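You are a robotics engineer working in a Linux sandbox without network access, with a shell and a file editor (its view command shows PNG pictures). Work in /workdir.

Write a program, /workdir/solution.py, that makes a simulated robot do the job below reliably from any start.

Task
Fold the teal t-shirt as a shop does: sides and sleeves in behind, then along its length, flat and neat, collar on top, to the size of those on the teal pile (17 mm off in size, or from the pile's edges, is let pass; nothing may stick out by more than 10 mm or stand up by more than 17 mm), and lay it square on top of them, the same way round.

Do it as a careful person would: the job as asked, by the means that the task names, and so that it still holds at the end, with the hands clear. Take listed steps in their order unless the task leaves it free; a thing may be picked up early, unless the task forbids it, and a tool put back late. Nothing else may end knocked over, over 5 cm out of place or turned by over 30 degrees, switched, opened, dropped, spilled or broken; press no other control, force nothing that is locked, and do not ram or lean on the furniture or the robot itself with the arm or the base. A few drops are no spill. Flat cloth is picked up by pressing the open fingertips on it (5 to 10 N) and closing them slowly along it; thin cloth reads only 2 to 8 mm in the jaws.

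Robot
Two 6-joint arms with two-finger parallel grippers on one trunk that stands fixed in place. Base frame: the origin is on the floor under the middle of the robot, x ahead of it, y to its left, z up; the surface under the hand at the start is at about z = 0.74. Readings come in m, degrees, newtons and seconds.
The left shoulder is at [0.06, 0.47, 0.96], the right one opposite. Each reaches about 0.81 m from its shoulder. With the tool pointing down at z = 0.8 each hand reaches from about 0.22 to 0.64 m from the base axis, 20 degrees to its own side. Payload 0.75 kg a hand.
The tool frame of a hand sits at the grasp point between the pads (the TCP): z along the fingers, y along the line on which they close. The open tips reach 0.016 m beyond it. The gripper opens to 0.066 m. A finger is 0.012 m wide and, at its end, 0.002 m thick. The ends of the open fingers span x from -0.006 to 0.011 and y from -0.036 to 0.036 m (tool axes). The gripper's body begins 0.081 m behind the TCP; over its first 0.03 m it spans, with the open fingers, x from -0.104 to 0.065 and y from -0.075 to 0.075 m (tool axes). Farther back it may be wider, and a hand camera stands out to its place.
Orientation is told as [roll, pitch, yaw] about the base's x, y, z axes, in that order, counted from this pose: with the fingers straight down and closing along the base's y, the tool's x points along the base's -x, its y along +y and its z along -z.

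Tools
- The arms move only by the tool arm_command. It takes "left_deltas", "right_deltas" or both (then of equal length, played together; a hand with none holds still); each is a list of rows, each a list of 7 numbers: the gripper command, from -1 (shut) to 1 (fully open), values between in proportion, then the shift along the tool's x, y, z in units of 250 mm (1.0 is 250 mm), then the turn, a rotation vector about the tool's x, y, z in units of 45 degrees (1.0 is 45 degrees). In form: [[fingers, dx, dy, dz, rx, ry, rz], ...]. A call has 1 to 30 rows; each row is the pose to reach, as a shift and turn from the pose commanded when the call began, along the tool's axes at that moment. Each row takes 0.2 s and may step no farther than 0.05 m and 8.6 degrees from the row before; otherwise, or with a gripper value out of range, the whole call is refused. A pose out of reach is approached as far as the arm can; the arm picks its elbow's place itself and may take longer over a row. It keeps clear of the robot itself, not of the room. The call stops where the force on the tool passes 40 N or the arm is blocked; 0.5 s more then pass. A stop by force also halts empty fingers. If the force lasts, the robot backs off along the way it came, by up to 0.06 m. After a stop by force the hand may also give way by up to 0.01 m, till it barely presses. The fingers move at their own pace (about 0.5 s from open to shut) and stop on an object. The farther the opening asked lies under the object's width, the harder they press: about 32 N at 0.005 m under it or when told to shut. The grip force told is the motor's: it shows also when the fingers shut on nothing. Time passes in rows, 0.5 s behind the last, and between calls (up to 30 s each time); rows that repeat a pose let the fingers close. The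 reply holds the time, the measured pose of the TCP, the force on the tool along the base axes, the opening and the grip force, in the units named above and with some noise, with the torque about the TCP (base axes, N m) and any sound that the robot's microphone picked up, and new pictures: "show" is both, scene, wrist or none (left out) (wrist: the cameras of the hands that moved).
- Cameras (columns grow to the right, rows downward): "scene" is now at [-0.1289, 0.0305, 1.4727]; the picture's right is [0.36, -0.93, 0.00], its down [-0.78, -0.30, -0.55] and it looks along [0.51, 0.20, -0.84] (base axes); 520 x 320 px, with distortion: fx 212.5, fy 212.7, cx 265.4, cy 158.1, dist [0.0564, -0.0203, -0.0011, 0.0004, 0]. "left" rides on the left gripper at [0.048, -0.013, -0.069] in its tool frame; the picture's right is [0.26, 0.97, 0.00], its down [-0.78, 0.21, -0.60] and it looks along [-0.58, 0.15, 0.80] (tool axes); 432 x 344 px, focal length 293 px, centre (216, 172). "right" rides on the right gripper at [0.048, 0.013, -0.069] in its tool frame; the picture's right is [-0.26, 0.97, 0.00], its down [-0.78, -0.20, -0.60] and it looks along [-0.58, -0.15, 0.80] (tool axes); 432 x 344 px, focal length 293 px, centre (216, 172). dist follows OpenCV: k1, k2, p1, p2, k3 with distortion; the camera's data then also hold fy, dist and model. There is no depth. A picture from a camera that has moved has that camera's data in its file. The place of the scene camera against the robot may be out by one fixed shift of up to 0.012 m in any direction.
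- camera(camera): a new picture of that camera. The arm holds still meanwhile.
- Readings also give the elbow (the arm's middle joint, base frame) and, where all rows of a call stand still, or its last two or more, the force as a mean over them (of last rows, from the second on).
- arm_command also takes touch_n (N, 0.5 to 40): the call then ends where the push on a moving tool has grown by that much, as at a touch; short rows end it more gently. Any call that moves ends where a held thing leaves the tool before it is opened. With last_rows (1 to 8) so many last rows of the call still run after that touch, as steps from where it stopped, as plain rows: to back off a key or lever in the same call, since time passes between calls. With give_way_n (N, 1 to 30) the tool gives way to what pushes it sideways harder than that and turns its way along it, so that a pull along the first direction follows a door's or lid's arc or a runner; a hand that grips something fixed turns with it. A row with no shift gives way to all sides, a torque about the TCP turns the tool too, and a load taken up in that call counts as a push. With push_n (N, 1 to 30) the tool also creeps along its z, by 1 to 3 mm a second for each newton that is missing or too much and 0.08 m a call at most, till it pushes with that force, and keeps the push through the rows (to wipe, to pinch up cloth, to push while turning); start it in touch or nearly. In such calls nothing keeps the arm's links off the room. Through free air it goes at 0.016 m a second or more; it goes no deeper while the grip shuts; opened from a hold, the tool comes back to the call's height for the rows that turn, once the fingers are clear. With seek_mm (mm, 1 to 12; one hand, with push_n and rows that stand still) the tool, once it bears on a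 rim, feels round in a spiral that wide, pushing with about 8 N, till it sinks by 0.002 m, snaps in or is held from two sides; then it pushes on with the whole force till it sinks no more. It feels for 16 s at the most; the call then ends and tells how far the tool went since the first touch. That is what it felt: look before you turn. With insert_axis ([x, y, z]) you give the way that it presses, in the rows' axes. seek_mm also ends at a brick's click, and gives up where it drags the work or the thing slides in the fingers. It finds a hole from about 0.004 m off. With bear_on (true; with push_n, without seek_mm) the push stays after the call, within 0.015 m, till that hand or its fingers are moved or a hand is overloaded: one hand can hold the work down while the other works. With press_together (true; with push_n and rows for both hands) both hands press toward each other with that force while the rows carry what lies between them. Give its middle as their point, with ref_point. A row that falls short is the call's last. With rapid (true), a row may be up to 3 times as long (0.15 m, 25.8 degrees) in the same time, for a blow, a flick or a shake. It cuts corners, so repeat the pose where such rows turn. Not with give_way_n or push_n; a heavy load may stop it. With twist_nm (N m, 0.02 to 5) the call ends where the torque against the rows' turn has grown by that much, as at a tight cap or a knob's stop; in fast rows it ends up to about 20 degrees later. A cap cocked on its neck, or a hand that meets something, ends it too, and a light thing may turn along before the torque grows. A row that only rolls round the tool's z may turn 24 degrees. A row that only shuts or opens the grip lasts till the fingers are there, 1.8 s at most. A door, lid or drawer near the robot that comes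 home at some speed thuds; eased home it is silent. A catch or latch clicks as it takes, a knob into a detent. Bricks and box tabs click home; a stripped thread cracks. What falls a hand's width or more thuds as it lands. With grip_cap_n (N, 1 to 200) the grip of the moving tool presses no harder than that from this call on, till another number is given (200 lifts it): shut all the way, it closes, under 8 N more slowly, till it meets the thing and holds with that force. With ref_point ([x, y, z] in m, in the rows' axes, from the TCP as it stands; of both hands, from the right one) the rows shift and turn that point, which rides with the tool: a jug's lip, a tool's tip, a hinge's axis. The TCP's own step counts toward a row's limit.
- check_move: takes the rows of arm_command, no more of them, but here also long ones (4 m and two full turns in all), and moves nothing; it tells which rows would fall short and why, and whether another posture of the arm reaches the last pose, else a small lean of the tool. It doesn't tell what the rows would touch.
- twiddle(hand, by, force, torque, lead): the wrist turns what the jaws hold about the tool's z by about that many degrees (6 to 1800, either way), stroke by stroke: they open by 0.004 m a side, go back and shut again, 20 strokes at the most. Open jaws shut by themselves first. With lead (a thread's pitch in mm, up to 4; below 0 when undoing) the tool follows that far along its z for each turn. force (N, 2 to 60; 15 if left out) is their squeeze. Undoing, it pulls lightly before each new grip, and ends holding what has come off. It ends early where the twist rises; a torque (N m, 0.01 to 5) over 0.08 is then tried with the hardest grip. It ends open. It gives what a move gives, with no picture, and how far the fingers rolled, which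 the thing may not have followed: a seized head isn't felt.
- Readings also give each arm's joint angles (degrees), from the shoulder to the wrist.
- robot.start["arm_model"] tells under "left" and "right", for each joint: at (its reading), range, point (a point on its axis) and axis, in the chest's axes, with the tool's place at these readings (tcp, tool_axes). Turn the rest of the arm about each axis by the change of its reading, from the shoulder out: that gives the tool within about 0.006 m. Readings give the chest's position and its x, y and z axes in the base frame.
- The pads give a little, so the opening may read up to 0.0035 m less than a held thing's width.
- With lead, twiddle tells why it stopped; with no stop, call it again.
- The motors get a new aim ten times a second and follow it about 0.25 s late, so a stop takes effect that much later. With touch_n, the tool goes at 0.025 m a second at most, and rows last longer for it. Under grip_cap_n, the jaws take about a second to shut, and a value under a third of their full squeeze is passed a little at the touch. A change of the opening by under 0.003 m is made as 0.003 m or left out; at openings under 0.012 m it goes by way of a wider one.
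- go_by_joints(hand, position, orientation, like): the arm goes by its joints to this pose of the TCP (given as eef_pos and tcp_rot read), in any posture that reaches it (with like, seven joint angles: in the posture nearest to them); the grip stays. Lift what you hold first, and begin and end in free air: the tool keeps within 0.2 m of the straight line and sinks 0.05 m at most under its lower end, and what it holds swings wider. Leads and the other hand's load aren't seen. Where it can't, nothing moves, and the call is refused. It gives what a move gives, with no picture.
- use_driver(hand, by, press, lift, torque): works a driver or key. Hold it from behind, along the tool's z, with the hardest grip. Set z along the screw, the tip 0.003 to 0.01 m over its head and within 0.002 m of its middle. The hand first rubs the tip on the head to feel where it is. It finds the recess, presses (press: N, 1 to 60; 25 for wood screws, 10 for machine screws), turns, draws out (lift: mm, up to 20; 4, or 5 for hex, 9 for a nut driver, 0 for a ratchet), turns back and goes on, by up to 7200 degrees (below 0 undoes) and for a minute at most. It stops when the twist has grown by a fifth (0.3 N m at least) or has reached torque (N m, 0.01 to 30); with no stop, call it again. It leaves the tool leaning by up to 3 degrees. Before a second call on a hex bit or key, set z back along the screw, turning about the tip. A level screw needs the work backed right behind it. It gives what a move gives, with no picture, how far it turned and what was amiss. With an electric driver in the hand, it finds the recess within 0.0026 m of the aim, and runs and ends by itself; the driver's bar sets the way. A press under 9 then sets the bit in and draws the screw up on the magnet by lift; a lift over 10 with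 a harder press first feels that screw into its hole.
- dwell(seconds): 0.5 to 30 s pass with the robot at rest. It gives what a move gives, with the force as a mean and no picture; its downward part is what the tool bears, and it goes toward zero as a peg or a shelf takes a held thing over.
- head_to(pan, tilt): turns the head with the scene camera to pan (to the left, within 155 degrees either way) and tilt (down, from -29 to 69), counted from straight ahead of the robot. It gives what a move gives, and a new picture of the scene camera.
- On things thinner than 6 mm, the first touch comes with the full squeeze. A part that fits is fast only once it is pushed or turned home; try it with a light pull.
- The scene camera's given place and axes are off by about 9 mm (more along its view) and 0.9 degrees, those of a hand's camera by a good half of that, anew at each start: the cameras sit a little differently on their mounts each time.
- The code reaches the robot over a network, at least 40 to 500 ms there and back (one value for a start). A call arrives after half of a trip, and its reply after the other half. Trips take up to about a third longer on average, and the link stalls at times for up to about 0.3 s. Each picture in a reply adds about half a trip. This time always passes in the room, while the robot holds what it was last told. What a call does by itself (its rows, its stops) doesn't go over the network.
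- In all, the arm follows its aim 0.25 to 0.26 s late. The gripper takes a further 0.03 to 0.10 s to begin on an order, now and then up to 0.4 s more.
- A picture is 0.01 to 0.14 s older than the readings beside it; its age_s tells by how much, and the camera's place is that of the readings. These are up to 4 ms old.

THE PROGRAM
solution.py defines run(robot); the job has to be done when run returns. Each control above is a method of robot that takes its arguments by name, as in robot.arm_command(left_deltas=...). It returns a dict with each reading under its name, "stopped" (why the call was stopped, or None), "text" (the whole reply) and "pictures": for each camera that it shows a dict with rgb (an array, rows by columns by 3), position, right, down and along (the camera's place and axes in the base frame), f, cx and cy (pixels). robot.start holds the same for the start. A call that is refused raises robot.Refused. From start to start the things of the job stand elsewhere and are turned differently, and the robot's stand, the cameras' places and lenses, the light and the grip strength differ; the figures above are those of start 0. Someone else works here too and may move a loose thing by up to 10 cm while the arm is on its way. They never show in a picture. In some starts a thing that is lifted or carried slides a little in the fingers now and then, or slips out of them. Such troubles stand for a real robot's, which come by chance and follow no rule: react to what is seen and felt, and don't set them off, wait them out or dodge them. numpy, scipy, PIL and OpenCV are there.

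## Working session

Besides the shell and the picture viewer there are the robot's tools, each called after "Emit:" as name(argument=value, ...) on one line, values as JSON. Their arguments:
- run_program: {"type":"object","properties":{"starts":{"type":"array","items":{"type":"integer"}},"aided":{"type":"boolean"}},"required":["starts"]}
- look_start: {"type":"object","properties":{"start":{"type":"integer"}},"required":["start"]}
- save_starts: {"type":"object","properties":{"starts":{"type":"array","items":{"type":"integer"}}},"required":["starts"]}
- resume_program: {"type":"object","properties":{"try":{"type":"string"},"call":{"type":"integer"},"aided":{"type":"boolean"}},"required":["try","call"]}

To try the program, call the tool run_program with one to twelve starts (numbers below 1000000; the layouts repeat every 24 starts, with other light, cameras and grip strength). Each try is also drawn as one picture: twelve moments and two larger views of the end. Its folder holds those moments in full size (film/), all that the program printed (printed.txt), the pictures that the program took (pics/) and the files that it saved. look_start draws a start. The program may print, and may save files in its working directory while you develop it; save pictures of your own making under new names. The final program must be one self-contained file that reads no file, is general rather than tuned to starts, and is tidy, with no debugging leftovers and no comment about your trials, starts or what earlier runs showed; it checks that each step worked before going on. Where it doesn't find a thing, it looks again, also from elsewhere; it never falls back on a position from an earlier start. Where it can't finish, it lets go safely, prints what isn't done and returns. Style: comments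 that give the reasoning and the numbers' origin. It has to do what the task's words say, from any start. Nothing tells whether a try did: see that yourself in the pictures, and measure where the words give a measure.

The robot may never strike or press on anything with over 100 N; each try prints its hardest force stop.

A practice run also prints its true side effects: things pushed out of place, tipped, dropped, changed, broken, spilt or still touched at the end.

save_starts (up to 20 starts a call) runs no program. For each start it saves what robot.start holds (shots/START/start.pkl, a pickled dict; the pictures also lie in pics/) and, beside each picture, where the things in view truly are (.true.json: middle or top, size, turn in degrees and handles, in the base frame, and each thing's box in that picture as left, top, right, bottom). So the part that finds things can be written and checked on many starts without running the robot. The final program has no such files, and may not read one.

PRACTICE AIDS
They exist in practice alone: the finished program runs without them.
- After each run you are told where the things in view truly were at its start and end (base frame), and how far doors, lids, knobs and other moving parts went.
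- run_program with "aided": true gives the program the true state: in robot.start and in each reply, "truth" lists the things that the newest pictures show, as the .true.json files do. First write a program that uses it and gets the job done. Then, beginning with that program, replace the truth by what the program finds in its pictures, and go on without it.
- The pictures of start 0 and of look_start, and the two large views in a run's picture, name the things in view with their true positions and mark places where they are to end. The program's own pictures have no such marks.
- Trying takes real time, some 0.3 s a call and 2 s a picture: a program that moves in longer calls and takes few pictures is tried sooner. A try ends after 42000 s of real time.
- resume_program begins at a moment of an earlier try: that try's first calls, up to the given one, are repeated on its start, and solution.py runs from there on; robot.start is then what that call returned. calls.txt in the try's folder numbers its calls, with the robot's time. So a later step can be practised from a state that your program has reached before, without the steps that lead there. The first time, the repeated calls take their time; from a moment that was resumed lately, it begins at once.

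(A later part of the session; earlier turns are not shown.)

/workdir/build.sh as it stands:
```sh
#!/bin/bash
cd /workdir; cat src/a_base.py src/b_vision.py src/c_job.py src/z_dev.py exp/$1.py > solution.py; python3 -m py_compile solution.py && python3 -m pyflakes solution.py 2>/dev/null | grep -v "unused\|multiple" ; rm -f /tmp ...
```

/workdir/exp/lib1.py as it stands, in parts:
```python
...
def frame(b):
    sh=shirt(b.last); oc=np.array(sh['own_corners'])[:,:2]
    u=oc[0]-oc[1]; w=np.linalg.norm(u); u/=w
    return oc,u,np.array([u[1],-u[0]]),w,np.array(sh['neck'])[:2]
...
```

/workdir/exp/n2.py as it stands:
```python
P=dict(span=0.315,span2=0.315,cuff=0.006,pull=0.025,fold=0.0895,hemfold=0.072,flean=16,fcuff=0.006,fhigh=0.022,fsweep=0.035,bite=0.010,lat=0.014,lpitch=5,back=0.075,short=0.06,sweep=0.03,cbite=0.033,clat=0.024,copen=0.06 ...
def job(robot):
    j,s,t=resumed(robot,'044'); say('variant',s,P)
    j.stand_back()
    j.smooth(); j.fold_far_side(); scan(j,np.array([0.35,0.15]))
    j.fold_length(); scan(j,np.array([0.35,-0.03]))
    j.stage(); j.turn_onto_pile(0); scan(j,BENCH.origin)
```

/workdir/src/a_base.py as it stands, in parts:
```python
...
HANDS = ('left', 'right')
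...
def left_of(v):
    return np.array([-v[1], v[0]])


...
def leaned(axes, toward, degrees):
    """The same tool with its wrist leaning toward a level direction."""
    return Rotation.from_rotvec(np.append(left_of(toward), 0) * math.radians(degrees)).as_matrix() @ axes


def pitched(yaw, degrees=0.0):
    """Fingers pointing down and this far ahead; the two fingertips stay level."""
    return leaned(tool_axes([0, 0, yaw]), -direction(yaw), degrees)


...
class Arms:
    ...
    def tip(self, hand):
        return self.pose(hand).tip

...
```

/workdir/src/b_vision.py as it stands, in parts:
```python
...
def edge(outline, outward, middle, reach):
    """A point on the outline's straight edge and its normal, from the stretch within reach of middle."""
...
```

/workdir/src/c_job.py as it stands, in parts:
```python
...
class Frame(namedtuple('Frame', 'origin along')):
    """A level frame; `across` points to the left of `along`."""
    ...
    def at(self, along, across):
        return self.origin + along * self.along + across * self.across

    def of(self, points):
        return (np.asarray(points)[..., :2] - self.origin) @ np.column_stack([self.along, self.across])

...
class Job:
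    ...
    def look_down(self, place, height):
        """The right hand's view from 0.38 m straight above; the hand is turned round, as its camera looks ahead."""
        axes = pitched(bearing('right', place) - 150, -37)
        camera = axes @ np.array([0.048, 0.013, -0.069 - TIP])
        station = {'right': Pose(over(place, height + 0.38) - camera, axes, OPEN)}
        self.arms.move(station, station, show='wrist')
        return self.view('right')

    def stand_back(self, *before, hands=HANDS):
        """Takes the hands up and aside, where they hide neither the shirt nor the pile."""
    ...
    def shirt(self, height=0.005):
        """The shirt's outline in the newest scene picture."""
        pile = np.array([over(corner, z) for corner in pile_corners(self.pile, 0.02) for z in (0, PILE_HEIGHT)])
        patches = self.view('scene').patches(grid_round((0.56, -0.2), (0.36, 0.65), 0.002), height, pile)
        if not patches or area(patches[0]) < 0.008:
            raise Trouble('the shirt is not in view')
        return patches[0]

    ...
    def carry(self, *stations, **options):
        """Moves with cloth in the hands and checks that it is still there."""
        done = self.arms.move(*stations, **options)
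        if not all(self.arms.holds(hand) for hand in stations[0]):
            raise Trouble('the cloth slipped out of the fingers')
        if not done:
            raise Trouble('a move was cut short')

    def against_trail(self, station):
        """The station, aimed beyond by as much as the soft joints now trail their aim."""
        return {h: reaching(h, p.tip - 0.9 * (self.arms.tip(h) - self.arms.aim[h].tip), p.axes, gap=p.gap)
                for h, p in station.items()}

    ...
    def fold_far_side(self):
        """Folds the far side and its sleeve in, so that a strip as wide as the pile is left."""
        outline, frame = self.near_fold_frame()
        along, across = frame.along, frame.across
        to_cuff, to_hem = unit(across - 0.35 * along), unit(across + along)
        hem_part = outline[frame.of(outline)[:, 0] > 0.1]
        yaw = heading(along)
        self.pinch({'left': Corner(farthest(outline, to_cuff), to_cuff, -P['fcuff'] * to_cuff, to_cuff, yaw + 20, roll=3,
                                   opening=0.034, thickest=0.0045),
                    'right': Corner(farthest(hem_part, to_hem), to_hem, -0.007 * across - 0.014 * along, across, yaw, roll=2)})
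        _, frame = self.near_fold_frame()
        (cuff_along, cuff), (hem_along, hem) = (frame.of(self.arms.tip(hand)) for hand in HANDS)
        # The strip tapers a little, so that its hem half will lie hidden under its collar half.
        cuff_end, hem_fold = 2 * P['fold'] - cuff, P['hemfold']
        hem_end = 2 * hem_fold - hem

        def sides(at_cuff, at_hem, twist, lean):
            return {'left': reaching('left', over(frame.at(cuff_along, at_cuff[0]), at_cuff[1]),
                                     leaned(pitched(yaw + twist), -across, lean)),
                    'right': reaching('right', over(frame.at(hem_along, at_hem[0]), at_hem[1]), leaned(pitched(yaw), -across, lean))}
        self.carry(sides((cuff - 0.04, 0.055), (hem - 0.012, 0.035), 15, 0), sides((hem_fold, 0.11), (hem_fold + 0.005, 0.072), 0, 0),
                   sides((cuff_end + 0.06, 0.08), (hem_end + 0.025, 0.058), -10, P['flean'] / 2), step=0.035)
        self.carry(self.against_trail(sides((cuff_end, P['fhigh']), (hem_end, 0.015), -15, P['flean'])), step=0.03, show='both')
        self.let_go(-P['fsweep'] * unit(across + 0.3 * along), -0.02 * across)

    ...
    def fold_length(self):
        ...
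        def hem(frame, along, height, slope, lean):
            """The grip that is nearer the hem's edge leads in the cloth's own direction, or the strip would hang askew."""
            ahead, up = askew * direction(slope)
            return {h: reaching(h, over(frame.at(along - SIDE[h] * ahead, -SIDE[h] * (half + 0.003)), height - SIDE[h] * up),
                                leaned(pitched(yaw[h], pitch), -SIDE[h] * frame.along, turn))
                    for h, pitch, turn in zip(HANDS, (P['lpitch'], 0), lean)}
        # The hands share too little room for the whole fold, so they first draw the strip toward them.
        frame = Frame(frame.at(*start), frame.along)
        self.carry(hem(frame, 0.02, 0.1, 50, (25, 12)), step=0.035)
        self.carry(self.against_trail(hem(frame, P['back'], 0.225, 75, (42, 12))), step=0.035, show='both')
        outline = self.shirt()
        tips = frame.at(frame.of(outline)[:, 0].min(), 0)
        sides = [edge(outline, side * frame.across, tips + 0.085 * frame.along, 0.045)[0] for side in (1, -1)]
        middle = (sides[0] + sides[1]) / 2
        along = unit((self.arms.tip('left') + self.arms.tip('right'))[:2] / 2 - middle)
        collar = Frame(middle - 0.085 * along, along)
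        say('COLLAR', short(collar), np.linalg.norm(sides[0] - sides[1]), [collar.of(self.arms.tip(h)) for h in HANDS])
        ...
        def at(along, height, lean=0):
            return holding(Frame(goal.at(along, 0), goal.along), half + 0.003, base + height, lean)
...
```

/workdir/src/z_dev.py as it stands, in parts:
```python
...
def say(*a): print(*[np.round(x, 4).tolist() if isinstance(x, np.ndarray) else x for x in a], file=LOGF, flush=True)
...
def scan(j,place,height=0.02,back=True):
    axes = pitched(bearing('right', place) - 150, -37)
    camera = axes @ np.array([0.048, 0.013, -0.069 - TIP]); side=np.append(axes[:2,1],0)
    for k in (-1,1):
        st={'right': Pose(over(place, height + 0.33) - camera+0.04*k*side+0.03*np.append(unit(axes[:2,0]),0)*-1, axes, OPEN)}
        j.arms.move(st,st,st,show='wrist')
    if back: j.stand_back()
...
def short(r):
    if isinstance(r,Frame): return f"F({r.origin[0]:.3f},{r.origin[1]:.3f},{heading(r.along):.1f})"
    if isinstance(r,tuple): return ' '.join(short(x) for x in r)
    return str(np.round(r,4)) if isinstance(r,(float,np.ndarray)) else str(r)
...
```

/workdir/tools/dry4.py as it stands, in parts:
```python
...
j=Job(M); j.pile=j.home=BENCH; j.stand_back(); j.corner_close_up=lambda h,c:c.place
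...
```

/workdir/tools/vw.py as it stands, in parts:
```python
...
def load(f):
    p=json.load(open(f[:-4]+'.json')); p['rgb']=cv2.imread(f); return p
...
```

```bash
cd /workdir && cat tools/dry4.py; cat tools/seq.py; cat tools/core.py; cat tools/pics.py; cat exp/n1.py
```

```text
import sys; sys.path.insert(0,'tools')
src=open('tools/dry.py').read()
exec(src[:src.index('def go(')].replace("len(sys.argv)>2","False"))
M=Mock(); M.v=True
j=Job(M); j.pile=j.home=BENCH; j.stand_back(); j.corner_close_up=lambda h,c:c.place
out=[None]; j.shirt=lambda *a:out[0]; j.folded=lambda *a:BENCH
HALF=[(0,0.05),(0.03,0.16),(0.095,0.245),(0.17,0.2),(0.15,0.1625),(0.44,0.1625),(0.44,-0.095),(0.02,-0.095),(0,-0.05)]
STRIP=[(0,0.05),(0.02,0.09),(0.44,0.075),(0.44,-0.095),(0.02,-0.095),(0,-0.05)]
PKG=[(0,0.05),(0.02,0.09),(0.225,0.09),(0.225,-0.095),(0.02,-0.095),(0,-0.05)]
out[0]=poly(Frame(np.array([0.4,0.17]),direction(-88)),HALF); j.smooth()
out[0]=poly(Frame(np.array([0.352,0.335]),direction(-90)),HALF); j.fold_far_side()
out[0]=poly(Frame(np.array([0.352,0.33]),direction(-90)),STRIP)
carry=j.carry
def c2(*a,**k): carry(*a,**k); out[0]=poly(Frame(np.array([0.352,0.085]),direction(-90)),PKG)
j.carry=c2; j.fold_length(); j.carry=carry
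def slide(way,*a,**k):
    out[0]=poly(Frame(way[-1].at(-0.112,0),way[-1].along),PKG); return Job.slide(j,way,*a,**k)
j.slide=slide; j.stage(); j.turn_onto_pile()
for t,w in M.worst.items(): print(f'{t:50s}',{k:round(float(v),3) for k,v in w.items()})
# seq.py out cols scale 'cam:tag[:k],...' dir dir ...   montage over explicit run dirs (prefix numbers)
import sys,pickle,re,glob,os,cv2,numpy as np
sys.path.insert(0,'/workdir/tools')
from mont import mont
from vw import topv
out,cols,scale=sys.argv[1],int(sys.argv[2]),float(sys.argv[3]); specs=sys.argv[4].split(',')
box=list(map(float,os.environ.get('BOX','0.18,0.72,-0.29,0.29').split(',')))
ims=[];labs=[]
for pre in sys.argv[5:]:
  for d in sorted(glob.glob(f'/workdir/runs/{pre}*'),key=lambda d:int(d.split('start')[-1])):
    try: L=pickle.load(open(d+'/log.pkl','rb'))
    except Exception: continue
    for sp in specs:
        cam,tag,*k=sp.split(':')
        c={'top':'scene','s':'scene','l':'left','r':'right','tl':'left','tr':'right'}[cam]
        hits=[(t,r['pictures'][c]) for t,r,_ in L if re.search(tag,t) and c in (r.get('pictures') or {})]
        if k:
            try: hits=[hits[int(k[0])]]
            except IndexError: hits=[]
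            if not hits: ims.append(np.zeros((10,10,3),np.uint8)); labs.append('')
        for t,p in hits:
            p=dict(p); p['rgb']=np.ascontiguousarray(p['rgb'][...,::-1])
            im=topv(p,float(os.environ.get('Z',0.75)),*box,res=0.002/scale) if cam[0]=='t' else cv2.resize(p['rgb'],None,fx=scale*0.75,fy=scale*0.75,interpolation=cv2.INTER_AREA)
            ims.append(im); labs.append(f"{os.path.basename(d).replace('_start',' s')} {t.replace('job.','')}")
mont(ims,cols,out,1.0,labs)
import glob,pickle,numpy as np,cv2,sys
sys.path.insert(0,'/workdir/tools')
from mont import mont
for f in sorted(glob.glob('/workdir/src/[a-y]_*.py')): exec(compile(open(f).read(),f,'exec'))
def logs(run,starts=None):
    for d in sorted(glob.glob(f'/workdir/runs/{run}_start*'),key=lambda d:int(d.split('start')[-1])):
        s=int(d.split('start')[-1])
        if starts and s not in starts: continue
        try: yield s,pickle.load(open(d+'/log.pkl','rb'))
        except FileNotFoundError: pass
def things(r):
    t = r.get('truth'); return (t['things'] if isinstance(t, dict) else t) or []
def true_shirt(r):
    t = [x for x in things(r) if x['name'] == 'teal t-shirt']; return t[0] if t else None
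def true_pile(L):
    for _,r,_ in L:
        for x in things(r):
            if x['name'].startswith('folded') and x['centre'][2]>0.785: return x
def pose_of(r,h):
    R=tool_axes(r[h+'_tcp_rot']); return Pose(np.array(r[h+'_eef_pos'])+TIP*R[:,2],R)
np.set_printoptions(precision=4,suppress=True,linewidth=200)
# pics.py out cols scale run cam tagregex[:k] [starts]   -> montage of pictures in log.pkl; cam 'top' = rectified scene
import sys,pickle,re,glob,os,cv2,numpy as np
sys.path.insert(0,'/workdir/tools')
from mont import mont
from vw import topv
out,cols,scale,run=sys.argv[1],int(sys.argv[2]),float(sys.argv[3]),sys.argv[4]
specs=sys.argv[5].split(',')
ds=sorted(glob.glob(f'/workdir/runs/{run}_start*'),key=lambda d:int(d.split('start')[-1]))
if len(sys.argv)>6: ds=[f'/workdir/runs/{run}_start{s}' for s in sys.argv[6].split(',')]
box=list(map(float,os.environ.get('BOX','0.18,0.72,-0.29,0.29').split(',')))
crop=os.environ.get('CROP')
ims=[];labs=[]
for d in ds:
    try: L=pickle.load(open(d+'/log.pkl','rb'))
    except Exception as e: continue
    v=open(d+'/log.txt').readline().split()[1:2]
    for sp in specs:
        cam,tag,*k=sp.split(':')
        c={'top':'scene','s':'scene','l':'left','r':'right','tl':'left','tr':'right'}[cam]
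        hits=[(t,r['pictures'][c]) for t,r,_ in L if re.search(tag,t) and c in (r.get('pictures') or {})]
        if k:
            try: hits=[hits[int(k[0])]]
            except IndexError: hits=[]
        if not hits and len(specs)>1 and ims: ims.append(np.zeros_like(ims[-1])); labs.append('')
        for t,p in hits:
            p=dict(p); p['rgb']=np.ascontiguousarray(p['rgb'][...,::-1])
            if cam[0]=='t': im=topv(p,float(os.environ.get('Z',0.745)),*box,res=0.002/scale)
            else:
                im=p['rgb']
                if crop: x0,y0,x1,y1=map(int,crop.split(',')); im=im[y0:y1,x0:x1]
                im=cv2.resize(im,None,fx=scale,fy=scale,interpolation=cv2.INTER_AREA if scale<1 else cv2.INTER_CUBIC)
            ims.append(im); labs.append(f"s{d.split('start')[-1]} v{''.join(v)} {t}")
mont(ims,cols,out,1.0,labs)
P=dict(psi=-80,lat=0.014,bite=0.010,opening=0.04,taut=0.003,back=0.085,high=0.225,short=0.028,lean=16,sweep=0.02,cbite=0.018,cend=0.012,clean=22)

def trailing(self,station):
    return {h:reaching(h,p.tip-0.9*(self.arms.tip(h)-self.arms.aim[h].tip),p.axes,gap=p.gap) for h,p in station.items()}
def shift_strip(self):
    frame,length,width=self.rectangle(direction(P['psi']),0.17)
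    now=Frame(frame.at(-length/2,0),frame.along); goal=Frame(np.array([0.352,0.348]),direction(-90))
    def pressed(frame,length):
        return {'left':Pose(over(frame.at(0.07,0),0.03),pitched(-50),0.0),'right':Pose(over(frame.at(length-0.07,0),0.02),pitched(50),0.0)}
    self.press([pressed(now,length),pressed(goal,length+0.012)],5,0.02)
def fold_hem(self):
    frame, length, width = self.rectangle(direction(-90), 0.17)
    outline = self.shirt()
    yaw = {h:heading(frame.along)+90-35*SIDE[h] for h in HANDS}
    pitch = {'left': 26, 'right': 0}
    corners = {}
    for hand in HANDS:
        out=-SIDE[hand]*frame.across
        outward = unit(out + frame.along)
        corners[hand] = Corner(farthest(outline, outward), outward, -P['bite'] * frame.along - P['lat'] * out,
                               SIDE[hand]*0-direction(yaw[hand]+90), yaw[hand], pitch=pitch[hand], roll=2, opening=P['opening'],height=0.005)
    self.pinch(corners, via=[{h: Pose(over(c.place + [0, 0.1 * SIDE[h]], 0.16), pitched(c.yaw, c.pitch)) for h, c in corners.items()}])
    neck0=np.array(true_shirt(self.arms.reading)['neck'][:2])
    grips = {hand: frame.of(self.arms.tip(hand)) for hand in HANDS}
    start = np.mean([grip[0] for grip in grips.values()])
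    half=(grips['right'][1]-grips['left'][1])/2+P['taut']
    say('GRIPS',grips['left'],grips['right'],length,width)
    def hem(frame, along, height, lean=0):
        return {h: reaching(h, over(frame.at(along, -SIDE[h]*half), height),
                            leaned(pitched(yaw[h], pitch[h]), -SIDE[h]*frame.along, lean*(h=='right'))) for h in HANDS}
    self.carry(hem(frame,start+0.015, 0.07), hem(frame,start + P['back'], P['high']+0.02), step=0.035, show='both')
    neck=np.array(true_shirt(self.arms.reading)['neck'][:2])
    collar=Frame(frame.at(-length/2,0)+neck-neck0,frame.along)
    say('COLLAR',short(collar),neck0,neck,[collar.of(self.arms.tip(h)) for h in HANDS],[self.arms.tip(h)[2] for h in HANDS])
    self.carry(trailing(self,hem(collar,0.215,0.215)), trailing(self,hem(collar,0.125,0.125)), step=0.035, show='both')
    neck=np.array(true_shirt(self.arms.reading)['neck'][:2])
    collar=Frame(frame.at(-length/2,0)+neck-neck0,frame.along)
    self.carry(trailing(self,hem(collar,0.065,0.065,10)), trailing(self,hem(collar,P['short'],0.028,P['lean'])), step=0.03, show='both')
    say('END',short(collar),[collar.of(self.arms.tip(h)) for h in HANDS],[self.arms.tip(h)[2] for h in HANDS])
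    self.let_go(-P['sweep'] * frame.along)
def package(self,along):
    return self.rectangle(along,0.08,0.015)[0]
def stage(self):
    turned, goal = (Frame(BENCH.at(ahead, 0), BENCH.along) for ahead in (0.135, 0.275))
    self.slide([package(self,direction(-90)), turned], 0.03, 4, behind=0.01, skew=40)
    self.slide([package(self,direction(10)), goal], 0.03, 4, behind=0.04, part=0.006)
def turn_onto_pile(self,height=PILE_HEIGHT):
    arms, pile = self.arms, self.pile if height else BENCH
    shirt,length,width = self.rectangle(BENCH.along,0.08,0.015)
    def holding(frame, half, height, lean=0):
        return {h: reaching(h, over(frame.at(0, half * SIDE[h]), height),
                            leaned(pitched(heading(frame.along) + 90 * SIDE[h], -16), frame.along, lean)) for h in HANDS}
    corners={h: Corner(shirt.at(-length/2, 0.09 * SIDE[h]), unit(SIDE[h] * shirt.across - shirt.along),
                       P['cbite'] * shirt.along - 0.02 * SIDE[h] * shirt.across, -shirt.along,
                       heading(shirt.along) + 90 * SIDE[h], pitch=-14, roll=4, opening=0.05, height=0.008, shape='rounded') for h in HANDS}
    self.pinch(corners, hover=0.075, via=[holding(Frame(shirt.at(-0.12, 0), shirt.along), 0.12, 0.22),holding(Frame(shirt.at(-0.12, 0), shirt.along), 0.075, 0.14)])
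    left, right = (arms.tip(hand)[:2] for hand in HANDS)
    start, half = Frame((left + right) / 2, -left_of(unit(left - right))), np.linalg.norm(left - right) / 2
    goal=Frame(pile.at(PILE_LENGTH/2,0),pile.along)
    def at(along, h, lean=0):
        return holding(Frame(goal.at(along, 0), goal.along), half, h+height, lean)
    self.carry(holding(start, half, 0.08), at(0,0.2), at(-0.12,0.26), at(-0.235,0.25), at(-0.2,0.2), at(-0.1,0.12,10), step=0.045, show='both')
    self.carry(trailing(self,at(-0.045,0.06,18)),trailing(self,at(-P['cend'],0.024,P['clean'])), step=0.025, show='both')
    self.let_go(0.025*goal.along)
def job(robot):
    j,s,t=resumed(robot,'04[4-9]'); say('variant',s,P)
    j.stand_back()
    shift_strip(j); fold_hem(j); j.look_down(np.array([0.35,-0.04]),0.02); j.stand_back()
    stage(j); turn_onto_pile(j,0); j.look_down(BENCH.origin,0.02); j.stand_back()
```

View /workdir/start0/pics/000_scene.png

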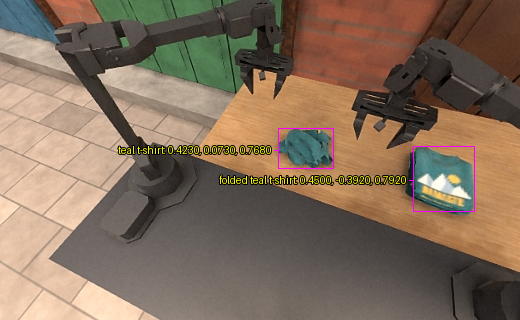

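```bash
cd /workdir && sed -n 1,80p tools/dry.py; V='fold_length.c2' python3 tools/dry4.py n2
```

```text
# dry run of the later steps with made-up perception; flags joint limits and hand-hand clearance
import sys; sys.path.insert(0,'tools')
exec(open('tools/core.py').read())
import inspect,re,os
exec(re.match(r'P=.*',open(f'exp/{sys.argv[1]}.py').read()).group(0))
say=lambda *a:None; tell=say; short=str
if len(sys.argv)>2:
  for s,L in logs('043',[0]):
    for t,r,c in L[-3:]+L[5:7]:
        for h in HANDS: p=pose_of(r,h); print(np.round(posture(h,p.tip,p.axes),2),r[h+'_joint angles'])
def cloud(p):
    pts=[(x,y,z) for x in (-0.104,-0.05,0,0.065) for y in (-0.075,0,0.075) for z in (-0.081,-0.111) if not (abs(y)>0 and x<-0.06)]+[(0.065,0,-0.056)]+[(0,0,z) for z in (-0.15,-0.2)]
    return p.tip-TIP*p.axes[:,2]+np.array(pts)@p.axes.T
def inside(q,p):
    l=(q-(p.tip-TIP*p.axes[:,2]))@p.axes
    d=np.maximum(np.maximum(np.array([-0.05,-0.075,-0.2])-l,l-np.array([0.065,0.075,-0.081])),0); return np.linalg.norm(d,axis=1).min()
class Mock:
    def __init__(s):
        s.start=dict(pickle.load(open('shots/0/start.pkl','rb'))); s.r=dict(s.start); s.worst={}
    def arm_command(s,show=None,**kw):
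        f=inspect.currentframe().f_back; rows=f.f_locals['rows']; first,last=f.f_locals['first'],f.f_locals['last']; names=[]
        while f.f_back: names.append(f.f_code.co_name); f=f.f_back
        tag='.'.join(n for n in names[::-1] if n not in('move','go'))
        w=s.worst.setdefault(tag,dict(slack=1,j7=0,bend=180,gap=1,near=1,low=1))
        now={h:pose_of(s.r,h) for h in HANDS}
        for i in range(first+1,last+1):
            for h in rows:
                p=rows[h][i]; now[h]=p; sp,d,b,t=posture(h,p.tip,p.axes)
                w['slack']=min(w['slack'],slack(h,p.tip,p.axes)); w['j7']=max(w['j7'],abs(t)); w['bend']=min(w['bend'],b)
                w['near']=min(w['near'],np.linalg.norm((p.tip-SHOULDER[h])[:2])); w['low']=min(w['low'],cloud(p)[:,2].min()-TABLE)
            g=min(inside(cloud(now['left']),now['right']),inside(cloud(now['right']),now['left'])); w['gap']=min(w['gap'],g)
            if os.environ.get('V') and re.search(os.environ['V'],tag) and s.v and i%2==0: print(tag[-14:],*[f"{h[0]} {np.round(now[h].tip,3)} z{np.round(now[h].axes[:2,2],2)} {np.round(posture(h,now[h].tip,now[h].axes)[2:])}" for h in HANDS],round(g,3))
        for h in rows:
            p=rows[h][last]; s.r[h+'_eef_pos']=p.tip-TIP*p.axes[:,2]; s.r[h+'_tcp_rot']=Rotation.from_matrix(p.axes@np.diag([-1.,1,-1])).as_euler('xyz',degrees=True)
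            s.r[h+'_finger_gap']=max(p.gap,0.003)
        s.r.update(stopped=None,text=''); return dict(s.r)
def poly(f,pts):
    pts=np.array([f.at(*p) for p in pts]); return np.concatenate([np.linspace(a,b,int(np.linalg.norm(a-b)/0.002)+1) for a,b in zip(pts,np.roll(pts,-1,0))])
def go(home,psi,dy=0):
    j=Job(M); j.pile=j.home=home; j.stand_back(); j.corner_close_up=lambda h,c:c.place
    f=Frame(np.array([0.335,0.13+dy]),direction(psi))
    out=[poly(f,[(0,0.05),(0.03,0.16),(0.095,0.245),(0.17,0.2),(0.15,0.1625),(0.44,0.1625),(0.44,-0.095),(0.02,-0.095),(0,-0.05)])]
    j.shirt=lambda *a:out[0]
    st={'pile':home,'pkg':None}
    def slide(way,height,*a,**k):
        st['pile' if height>0.05 else 'pkg']=way[-1]; return Job.slide(j,way,height,*a,**k)
    j.slide=slide
    def folded(height,near=None):
        if height<0.03: return Frame(st['pkg'].at(0.015,0),st['pkg'].along)
        fr=inspect.currentframe().f_back.f_back
        if 'end' in fr.f_locals and fr.f_code.co_name=='shove': st['pile']=fr.f_locals['end']
        return st['pile']
    j.folded=folded
    j.make_room(); j.fold_far_side()
    out[0]=poly(f,[(0,0.05),(0.02,0.09),(0.44,0.075),(0.44,-0.095),(0.02,-0.095),(0,-0.05)])
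    carry=j.carry
    def c2(*a,**k):
        carry(*a,**k); out[0]=poly(f,[(0.05,0.09),(0.24-P['back'],0.075),(0.24-P['back'],-0.095),(0.05,-0.095)])
    j.carry=c2; st['pkg']=j.fold_length(); j.carry=carry
    j.stage(st['pkg'].origin); j.fetch_pile(); j.tow_onto_pile()
    try: j.return_pile()
    except Trouble as e: print(e)
    return st
M=Mock()
H=[(0.45,-0.39,-4),(0.5,-0.49,-1),(0.357,-0.59,-27),(0.54,-0.53,12),(0.473,-0.405,33),(0.427,-0.647,-22),(0.325,-0.515,20),(0.545,-0.595,-29),(0.4,-0.423,-29),(0.579,-0.627,-22),(0.392,-0.64,13),(0.354,-0.384,8),(0.58,-0.38,-33),(0.32,-0.38,-33),(0.58,-0.65,33)]
for i,(x,y,h) in enumerate(H):
    M.v=i==int(os.environ.get('I',1)); st=go(Frame(np.array([x,y]),direction(h)),P['psi']+(-5,0,5)[i%3],(-0.01,0.005)[i%2]); print((x,y,h),np.round(1000*(st['pile'].origin-[x,y])),round(heading(st['pile'].along)-h),end=' | ')
print('\npkg')
for t,w in M.worst.items(): print(f'{t:50s}',{k:round(float(v),3) for k,v in w.items()})
ength.c2.carry l [ 0.266 -0.111  0.81 ] z[ 0.17 -0.39] [ 40. -37.] r [ 0.414 -0.113  0.81 ] z[-0.    0.15] [55.  4.] 0.0
ength.c2.carry l [ 0.264 -0.145  0.902] z[ 0.06 -0.59] [ 40. -26.] r [ 0.415 -0.147  0.902] z[0.   0.21] [63. -0.] 0.0
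ength.c2.carry l [ 0.264 -0.172  0.965] z[ 0.06 -0.7 ] [ 39. -24.] r [ 0.414 -0.175  0.965] z[0.   0.21] [72. -1.] 0.01
ength.c2.carry l [ 0.267 -0.115  0.935] z[ 0.04 -0.6 ] [ 41. -22.] r [ 0.417 -0.124  0.935] z[0.01 0.21] [69.  4.] 0.0
ength.c2.carry l [ 0.27  -0.067  0.885] z[ 0.04 -0.54] [ 35. -16.] r [ 0.42  -0.077  0.885] z[0.01 0.21] [65.  7.] 0.0
ength.c2.carry l [ 0.273 -0.019  0.835] z[ 0.04 -0.48] [ 29. -10.] r [ 0.423 -0.029  0.835] z[0.01 0.21] [63. 11.] 0.0
ength.c2.carry l [0.275 0.014 0.793] z[ 0.05 -0.44] [24. -4.] r [0.425 0.005 0.793] z[0.01 0.23] [61. 12.] 0.0
stand_back                                         {'slack': 0.031, 'j7': 55.676, 'bend': 81.649, 'gap': 0.233, 'near': 0.241, 'low': 0.37}
smooth.press                                       {'slack': 0.022, 'j7': 19.204, 'bend': 36.348, 'gap': 0.152, 'near': 0.256, 'low': 0.086}
smooth.press.stand_back                            {'slack': 0.026, 'j7': 23.41, 'bend': 44.105, 'gap': 0.177, 'near': 0.241, 'low': 0.131}
fold_far_side.pinch                                {'slack': 0.003, 'j7': 129.056, 'bend': 63.675, 'gap': 0.177, 'near': 0.259, 'low': 0.083}
fold_far_side.carry                                {'slack': 0.006, 'j7': 165.834, 'bend': 23.28, 'gap': 0.16, 'near': 0.327, 'low': 0.084}
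fold_far_side.let_go.stand_back                    {'slack': 0.032, 'j7': 168.68, 'bend': 22.979, 'gap': 0.163, 'near': 0.235, 'low': 0.085}
fold_length.pinch                                  {'slack': 0.015, 'j7': 56.403, 'bend': 43.52, 'gap': 0.02, 'near': 0.244, 'low': 0.047}
fold_length.c2.carry                               {'slack': 0.01, 'j7': 47.346, 'bend': 21.622, 'gap': 0.0, 'near': 0.461, 'low': 0.078}
fold_length.let_go.stand_back                      {'slack': 0.005, 'j7': 23.41, 'bend': 20.366, 'gap': 0.0, 'near': 0.241, 'low': 0.079}
stage.slide.slide.press                            {'slack': 0.004, 'j7': 109.112, 'bend': 24.966, 'gap': 0.014, 'near': 0.246, 'low': 0.075}
stage.slide.slide.press.stand_back                 {'slack': 0.008, 'j7': 87.967, 'bend': 42.719, 'gap': 0.038, 'near': 0.241, 'low': 0.12}
turn_onto_pile.pinch                               {'slack': 0.007, 'j7': 124.762, 'bend': 49.037, 'gap': 0.076, 'near': 0.26, 'low': 0.048}
turn_onto_pile.carry                               {'slack': 0.005, 'j7': 154.547, 'bend': 60.729, 'gap': 0.064, 'near': 0.425, 'low': 0.097}
turn_onto_pile.let_go.stand_back                   {'slack': 0.01, 'j7': 128.892, 'bend': 75.845, 'gap': 0.07, 'near': 0.241, 'low': 0.14}
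```

```bash
cd /workdir && python3 - <<'E'
import re
p='src/c_job.py'; s=open(p).read()
s=s.replace("""P['fhigh']), (hem_end, 0.015), -15, P['flean'])""","""P['fhigh']), (hem_end, 0.015), -6, P['flean'])""")
s=s.replace("(hem_end + 0.025, 0.058), -10, P['flean'] / 2)","(hem_end + 0.025, 0.058), -5, P['flean'] / 2)")
old=s[s.index("        self.carry(hem(frame, 0.02, 0.1, 50, (25, 12))"):s.index("        say('END'")]
new='''        self.carry(hem(frame, 0.02, 0.1, 50, (8, 0)), step=0.035)
        self.carry(self.against_trail(hem(frame, P['back'], 0.225, 75, (25, 0))), step=0.035, show='both')
        outline = self.shirt()
        tips = frame.at(frame.of(outline)[:, 0].min(), 0)
        point, normal = edge(outline, -frame.across, tips + 0.1 * frame.along, 0.06)
        collar = Frame(point - normal * width / 2, left_of(normal))
        collar = Frame(collar.at(collar.of(outline)[:, 0].min(), 0), collar.along)
        along = collar.along
        say('COLLAR', short(collar), [collar.of(self.arms.tip(h)) for h in HANDS])
        self.carry(hem(collar, P['short'] + 0.17, 0.22, 90, (20, 0)), hem(collar, P['short'] + 0.05, 0.095, 120, (18, 0)), step=0.04, show='both')
        self.carry(self.against_trail(hem(collar, P['short'], 0.032, 170, (18, 0))), step=0.03, show='both')
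'''
s=s.replace(old,new)
open(p,'w').write(s)
p='exp/n2.py'; s=open(p).read()
s=s.replace("lpitch=5","lpitch=26")
s=s.replace("scan(j,np.array([0.35,0.15]))","j.look_down(np.array([0.35,0.15]),0.02); j.stand_back()").replace("scan(j,np.array([0.35,-0.03]))","j.look_down(np.array([0.35,-0.04]),0.02); j.stand_back()")
open(p,'w').write(s)
E
V='fold_length.c2' python3 tools/dry4.py n2; python3 - <<'E'
import pickle
s=pickle.load(open('/workdir/shots/0/start.pkl','rb'))
print([ (j['range']) for j in s['arm_model']['left']['joints']] if 'joints' in s['arm_model']['left'] else s['arm_model']['left'])
E
```

```text
ength.c2.carry l [ 0.266 -0.111  0.81 ] z[ 0.36 -0.33] [ 42. -55.] r [ 0.414 -0.113  0.81 ] z[-0.01  0.01] [64. 11.] 0.033
ength.c2.carry l [ 0.264 -0.145  0.903] z[ 0.35 -0.5 ] [ 40. -54.] r [ 0.415 -0.147  0.902] z[ 0. -0.] [74.  8.] 0.018
ength.c2.carry l [ 0.264 -0.172  0.965] z[ 0.35 -0.61] [ 39. -54.] r [ 0.414 -0.175  0.965] z[ 0. -0.] [83.  6.] 0.013
ength.c2.carry l [ 0.271 -0.121  0.935] z[ 0.35 -0.54] [ 35. -54.] r [ 0.421 -0.121  0.935] z[ 0. -0.] [83. 10.] 0.016
ength.c2.carry l [ 0.271 -0.073  0.885] z[ 0.35 -0.53] [ 24. -61.] r [ 0.421 -0.073  0.885] z[ 0. -0.] [81. 14.] 0.017
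ength.c2.carry l [ 0.271 -0.025  0.835] z[ 0.35 -0.52] [ 13. -79.] r [ 0.421 -0.025  0.835] z[ 0. -0.] [82. 17.] 0.018
ength.c2.carry l [0.271 0.008 0.793] z[ 0.35 -0.52] [   8. -131.] r [0.421 0.008 0.793] z[0.05 0.08] [73. 19.] 0.006
stand_back                                         {'slack': 0.031, 'j7': 55.676, 'bend': 81.649, 'gap': 0.233, 'near': 0.241, 'low': 0.37}
smooth.press                                       {'slack': 0.022, 'j7': 19.204, 'bend': 36.348, 'gap': 0.152, 'near': 0.256, 'low': 0.086}
smooth.press.stand_back                            {'slack': 0.026, 'j7': 23.41, 'bend': 44.105, 'gap': 0.177, 'near': 0.241, 'low': 0.131}
fold_far_side.pinch                                {'slack': 0.003, 'j7': 129.056, 'bend': 63.675, 'gap': 0.177, 'near': 0.259, 'low': 0.083}
fold_far_side.carry                                {'slack': 0.006, 'j7': 165.834, 'bend': 23.28, 'gap': 0.16, 'near': 0.327, 'low': 0.084}
fold_far_side.let_go.stand_back                    {'slack': 0.032, 'j7': 168.68, 'bend': 22.979, 'gap': 0.16, 'near': 0.235, 'low': 0.085}
fold_length.pinch                                  {'slack': 0.015, 'j7': 56.403, 'bend': 43.52, 'gap': 0.02, 'near': 0.244, 'low': 0.047}
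fold_length.c2.carry                               {'slack': 0.006, 'j7': 162.492, 'bend': 8.28, 'gap': 0.003, 'near': 0.461, 'low': 0.05}
fold_length.let_go.stand_back                      {'slack': 0.005, 'j7': 177.122, 'bend': 6.838, 'gap': 0.003, 'near': 0.241, 'low': 0.051}
stage.slide.slide.press                            {'slack': 0.004, 'j7': 109.112, 'bend': 24.966, 'gap': 0.014, 'near': 0.246, 'low': 0.075}
stage.slide.slide.press.stand_back                 {'slack': 0.008, 'j7': 87.967, 'bend': 42.719, 'gap': 0.038, 'near': 0.241, 'low': 0.12}
turn_onto_pile.pinch                               {'slack': 0.007, 'j7': 124.762, 'bend': 49.037, 'gap': 0.076, 'near': 0.26, 'low': 0.048}
turn_onto_pile.carry                               {'slack': 0.005, 'j7': 154.547, 'bend': 60.729, 'gap': 0.064, 'near': 0.425, 'low': 0.097}
turn_onto_pile.let_go.stand_back                   {'slack': 0.01, 'j7': 128.892, 'bend': 75.845, 'gap': 0.07, 'near': 0.241, 'low': 0.14}
{'at': [39.73, 4.21, 0.0, 87.62, -0.01, 89.41, 39.59], 'range': [[-175.0, 175.0], [-104.0, 70.0], [0.0, 0.0], [2.0, 178.0], [-175.0, 175.0], [-105.0, 126.0], [-175.0, 175.0]], 'point': [[0.06, 0.47, -0.048], [0.06, 0.47, 0.0], [0.06, 0.47, 0.0], [0.1226, 0.418, 0.2948], [0.2763, 0.2902, 0.2884], [0.3532, 0.2263, 0.2852], [0.3515, 0.2278, 0.1805]], 'axis': [[0.0, 0.0, -1.0], [0.6391, 0.7691, 0.0], [0.0, 0.0, 0.0], [0.6391, 0.7691, 0.0], [-0.7687, 0.6388, 0.0319], [0.6391, 0.7691, 0.0002], [0.0165, -0.0139, 0.9998]], 'slides': [False, False, False, False, False, False, False], 'tcp': [0.35, 0.2291, 0.0855], 'tool_axes': [[-0.9999, 0.0016, 0.0157], [0.0018, 0.9999, 0.0139], [-0.0157, 0.0139, -0.9998]]}
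```

```bash
cd /workdir && V='fold_far_side.(carry|let)' python3 tools/dry4.py n2 | head -16
```

```text
far_side.carry l [0.551 0.239 0.795] z[0. 0.] [69. 50.] r [ 0.495 -0.09   0.775] z[ 0. -0.] [ 76. 131.] 0.163
far_side.carry l [0.487 0.239 0.822] z[0. 0.] [63. 54.] r [ 0.462 -0.09   0.794] z[ 0. -0.] [ 71. 133.] 0.161
far_side.carry l [0.424 0.239 0.85 ] z[0. 0.] [60. 58.] r [ 0.428 -0.09   0.812] z[ 0. -0.] [ 69. 136.] 0.16
far_side.carry l [0.375 0.239 0.83 ] z[0.09 0.  ] [47. 52.] r [ 0.386 -0.09   0.803] z[ 0.09 -0.  ] [ 57. 144.] 0.16
far_side.carry l [0.311 0.239 0.781] z[0.23 0.  ] [28. 28.] r [ 0.348 -0.09   0.769] z[ 0.23 -0.  ] [ 44. 159.] 0.16
_go.stand_back l [0.274 0.244 0.764] z[ 0.28 -0.  ] [23.  8.] r [ 0.33  -0.09   0.757] z[ 0.28 -0.  ] [ 40. 167.] 0.165
_go.stand_back l [0.258 0.249 0.799] z[ 0.28 -0.  ] [29. 14.] r [ 0.32  -0.09   0.792] z[ 0.28 -0.  ] [ 44. 166.] 0.17
_go.stand_back l [0.258 0.279 0.867] z[ 0.28 -0.  ] [43. 28.] r [ 0.32 -0.12  0.86] z[ 0.28 -0.  ] [ 51. 161.] 0.23
_go.stand_back l [0.261 0.319 0.918] z[ 0.28 -0.02] [52. 37.] r [ 0.318 -0.172  0.911] z[ 0.29 -0.  ] [ 55. 148.] 0.326
_go.stand_back l [0.266 0.339 0.949] z[ 0.28 -0.04] [57. 35.] r [ 0.316 -0.215  0.943] z[0.32 0.  ] [ 57. 129.] 0.373
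_go.stand_back l [0.272 0.359 0.98 ] z[ 0.3  -0.07] [62. 34.] r [ 0.313 -0.258  0.975] z[0.35 0.02] [ 60. 108.] 0.432
_go.stand_back l [0.278 0.379 1.011] z[ 0.31 -0.1 ] [67. 33.] r [ 0.31  -0.301  1.008] z[0.37 0.04] [63. 84.] 0.509
_go.stand_back l [0.285 0.399 1.042] z[ 0.33 -0.12] [72. 31.] r [ 0.308 -0.343  1.04 ] z[0.39 0.07] [67. 57.] 0.58
_go.stand_back l [0.291 0.419 1.073] z[ 0.36 -0.13] [76. 29.] r [ 0.305 -0.386  1.072] z[0.4 0.1] [72. 26.] 0.66
_go.stand_back l [0.297 0.44  1.104] z[ 0.38 -0.14] [81. 25.] r [ 0.302 -0.429  1.104] z[0.4  0.13] [79. -7.] 0.725
stand_back                                         {'slack': 0.031, 'j7': 55.676, 'bend': 81.649, 'gap': 0.233, 'near': 0.241, 'low': 0.37}
```

```bash
cd /workdir && python3 - <<'E'
import re
p='src/c_job.py'; s=open(p).read()
s=s.replace("leaned(pitched(yaw), -across, lean))}","leaned(pitched(yaw + lean / 2), -across, lean))}")
s=s.replace("(25, 0))), step=0.035, show='both')","(18, 0))), step=0.035, show='both')")
s=s.replace("0.22, 90, (20, 0))","0.22, 90, (12, 0))").replace("0.095, 120, (18, 0))","0.095, 120, (4, 0))").replace("0.032, 170, (18, 0))","0.032, 170, (0, 0))")
open(p,'w').write(s)
E
V='fold_length.c2' python3 tools/dry4.py n2
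```

```text
ength.c2.carry l [ 0.266 -0.111  0.81 ] z[ 0.36 -0.33] [ 42. -55.] r [ 0.414 -0.113  0.81 ] z[-0.01  0.01] [64. 11.] 0.033
ength.c2.carry l [ 0.264 -0.145  0.903] z[ 0.35 -0.45] [ 46. -52.] r [ 0.415 -0.147  0.902] z[ 0. -0.] [74.  8.] 0.023
ength.c2.carry l [ 0.264 -0.172  0.965] z[ 0.35 -0.52] [ 52. -50.] r [ 0.414 -0.175  0.965] z[ 0. -0.] [83.  6.] 0.016
ength.c2.carry l [ 0.271 -0.121  0.935] z[ 0.35 -0.42] [ 51. -49.] r [ 0.421 -0.121  0.935] z[ 0. -0.] [83. 10.] 0.028
ength.c2.carry l [ 0.271 -0.073  0.885] z[ 0.35 -0.37] [ 42. -52.] r [ 0.421 -0.073  0.885] z[ 0. -0.] [81. 14.] 0.033
ength.c2.carry l [ 0.271 -0.025  0.835] z[ 0.35 -0.32] [ 34. -56.] r [ 0.421 -0.025  0.835] z[ 0. -0.] [82. 17.] 0.032
ength.c2.carry l [0.271 0.008 0.793] z[ 0.35 -0.28] [ 28. -61.] r [0.421 0.008 0.793] z[0.05 0.08] [73. 19.] 0.028
stand_back                                         {'slack': 0.031, 'j7': 55.676, 'bend': 81.649, 'gap': 0.233, 'near': 0.241, 'low': 0.37}
smooth.press                                       {'slack': 0.022, 'j7': 19.204, 'bend': 36.348, 'gap': 0.152, 'near': 0.256, 'low': 0.086}
smooth.press.stand_back                            {'slack': 0.026, 'j7': 23.41, 'bend': 44.105, 'gap': 0.177, 'near': 0.241, 'low': 0.131}
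fold_far_side.pinch                                {'slack': 0.003, 'j7': 129.056, 'bend': 63.675, 'gap': 0.177, 'near': 0.259, 'low': 0.083}
fold_far_side.carry                                {'slack': 0.006, 'j7': 157.834, 'bend': 23.28, 'gap': 0.16, 'near': 0.327, 'low': 0.082}
fold_far_side.let_go.stand_back                    {'slack': 0.032, 'j7': 160.68, 'bend': 22.979, 'gap': 0.166, 'near': 0.235, 'low': 0.083}
fold_length.pinch                                  {'slack': 0.015, 'j7': 56.403, 'bend': 43.52, 'gap': 0.02, 'near': 0.244, 'low': 0.047}
fold_length.c2.carry                               {'slack': 0.006, 'j7': 64.937, 'bend': 25.587, 'gap': 0.016, 'near': 0.461, 'low': 0.068}
fold_length.let_go.stand_back                      {'slack': 0.005, 'j7': 67.411, 'bend': 22.651, 'gap': 0.008, 'near': 0.241, 'low': 0.069}
stage.slide.slide.press                            {'slack': 0.004, 'j7': 109.112, 'bend': 24.966, 'gap': 0.014, 'near': 0.246, 'low': 0.075}
stage.slide.slide.press.stand_back                 {'slack': 0.008, 'j7': 87.967, 'bend': 42.719, 'gap': 0.038, 'near': 0.241, 'low': 0.12}
turn_onto_pile.pinch                               {'slack': 0.007, 'j7': 124.762, 'bend': 49.037, 'gap': 0.076, 'near': 0.26, 'low': 0.048}
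turn_onto_pile.carry                               {'slack': 0.005, 'j7': 154.547, 'bend': 60.729, 'gap': 0.064, 'near': 0.425, 'low': 0.097}
turn_onto_pile.let_go.stand_back                   {'slack': 0.01, 'j7': 128.892, 'bend': 75.845, 'gap': 0.07, 'near': 0.241, 'low': 0.14}
```

```bash
cd /workdir && ./build.sh n2 && grep -n "^\[2[4-8]\]" runs/044_start7/log.txt runs/044_start4/log.txt; sed -n 24,29p runs/044_start7/calls.txt | cut -c1-120
```

```text
runs/044_start7/log.txt:97:[24] job.lay_crosswise.carry both t=66.6 real=591  
runs/044_start7/log.txt:101:[25] job.fold_near_side.carry both t=69.4 real=623  
runs/044_start7/log.txt:105:[26] job.fold_near_side.let_go.stand_back both t=74.2 real=644  
runs/044_start7/log.txt:110:[27] job.smooth.press both t=77.3 real=646  
runs/044_start7/log.txt:114:[28] job.smooth.press! both t=81.9 real=700  
runs/044_start4/log.txt:97:[24] job.lay_crosswise.carry both t=67.9 real=608  
runs/044_start4/log.txt:101:[25] job.fold_near_side.carry both t=70.8 real=639  
runs/044_start4/log.txt:105:[26] job.fold_near_side.let_go.stand_back both t=75.7 real=664  
runs/044_start4/log.txt:110:[27] job.smooth.press both t=78.8 real=666  
runs/044_start4/log.txt:114:[28] job.smooth.press! both t=83.5 real=709  
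24 66.6 s arm_command
25 69.4 s arm_command
26 74.2 s arm_command
27 77.3 s arm_command
28 81.9 s arm_command
29 85.0 s arm_command
```

Emit:
resume_program(try="044_start7", call=26, aided=true)

```text
start 7: the program ran to its end; ended at 207 s after 42 calls; force stops 0; side effects: none; picture: runs/057_start7/film.png
truly, at the start (base frame, m): teal t-shirt middle [0.464, -0.069, 0.768], its own corners (two of the hem, then the upper outer ends) [[0.412, -0.03, 0.742], [0.407, -0.121, 0.742], [0.425, -0.158, 0.741], [0.454, 0.023, 0.741]], the middle of its top edge [0.549, -0.125, 0.742], 20% lying open; folded teal t-shirt middle [0.427, -0.647, 0.792], turned -112.0 degrees; folded teal t-shirt middle [0.426, -0.655, 0.771], turned -110.0 degrees; folded teal t-shirt middle [0.433, -0.649, 0.75], turned -113.0 degrees
truly, at the end (base frame, m): teal t-shirt middle [0.325, -0.015, 0.759], its own corners (two of the hem, then the upper outer ends) [[0.395, 0.046, 0.753], [0.434, -0.018, 0.757], [0.304, -0.018, 0.77], [0.363, -0.009, 0.763]], the middle of its top edge [0.372, -0.08, 0.767], 27% lying open; folded teal t-shirt middle [0.427, -0.647, 0.792], turned -112.0 degrees; folded teal t-shirt middle [0.426, -0.655, 0.771], turned -110.0 degrees
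```

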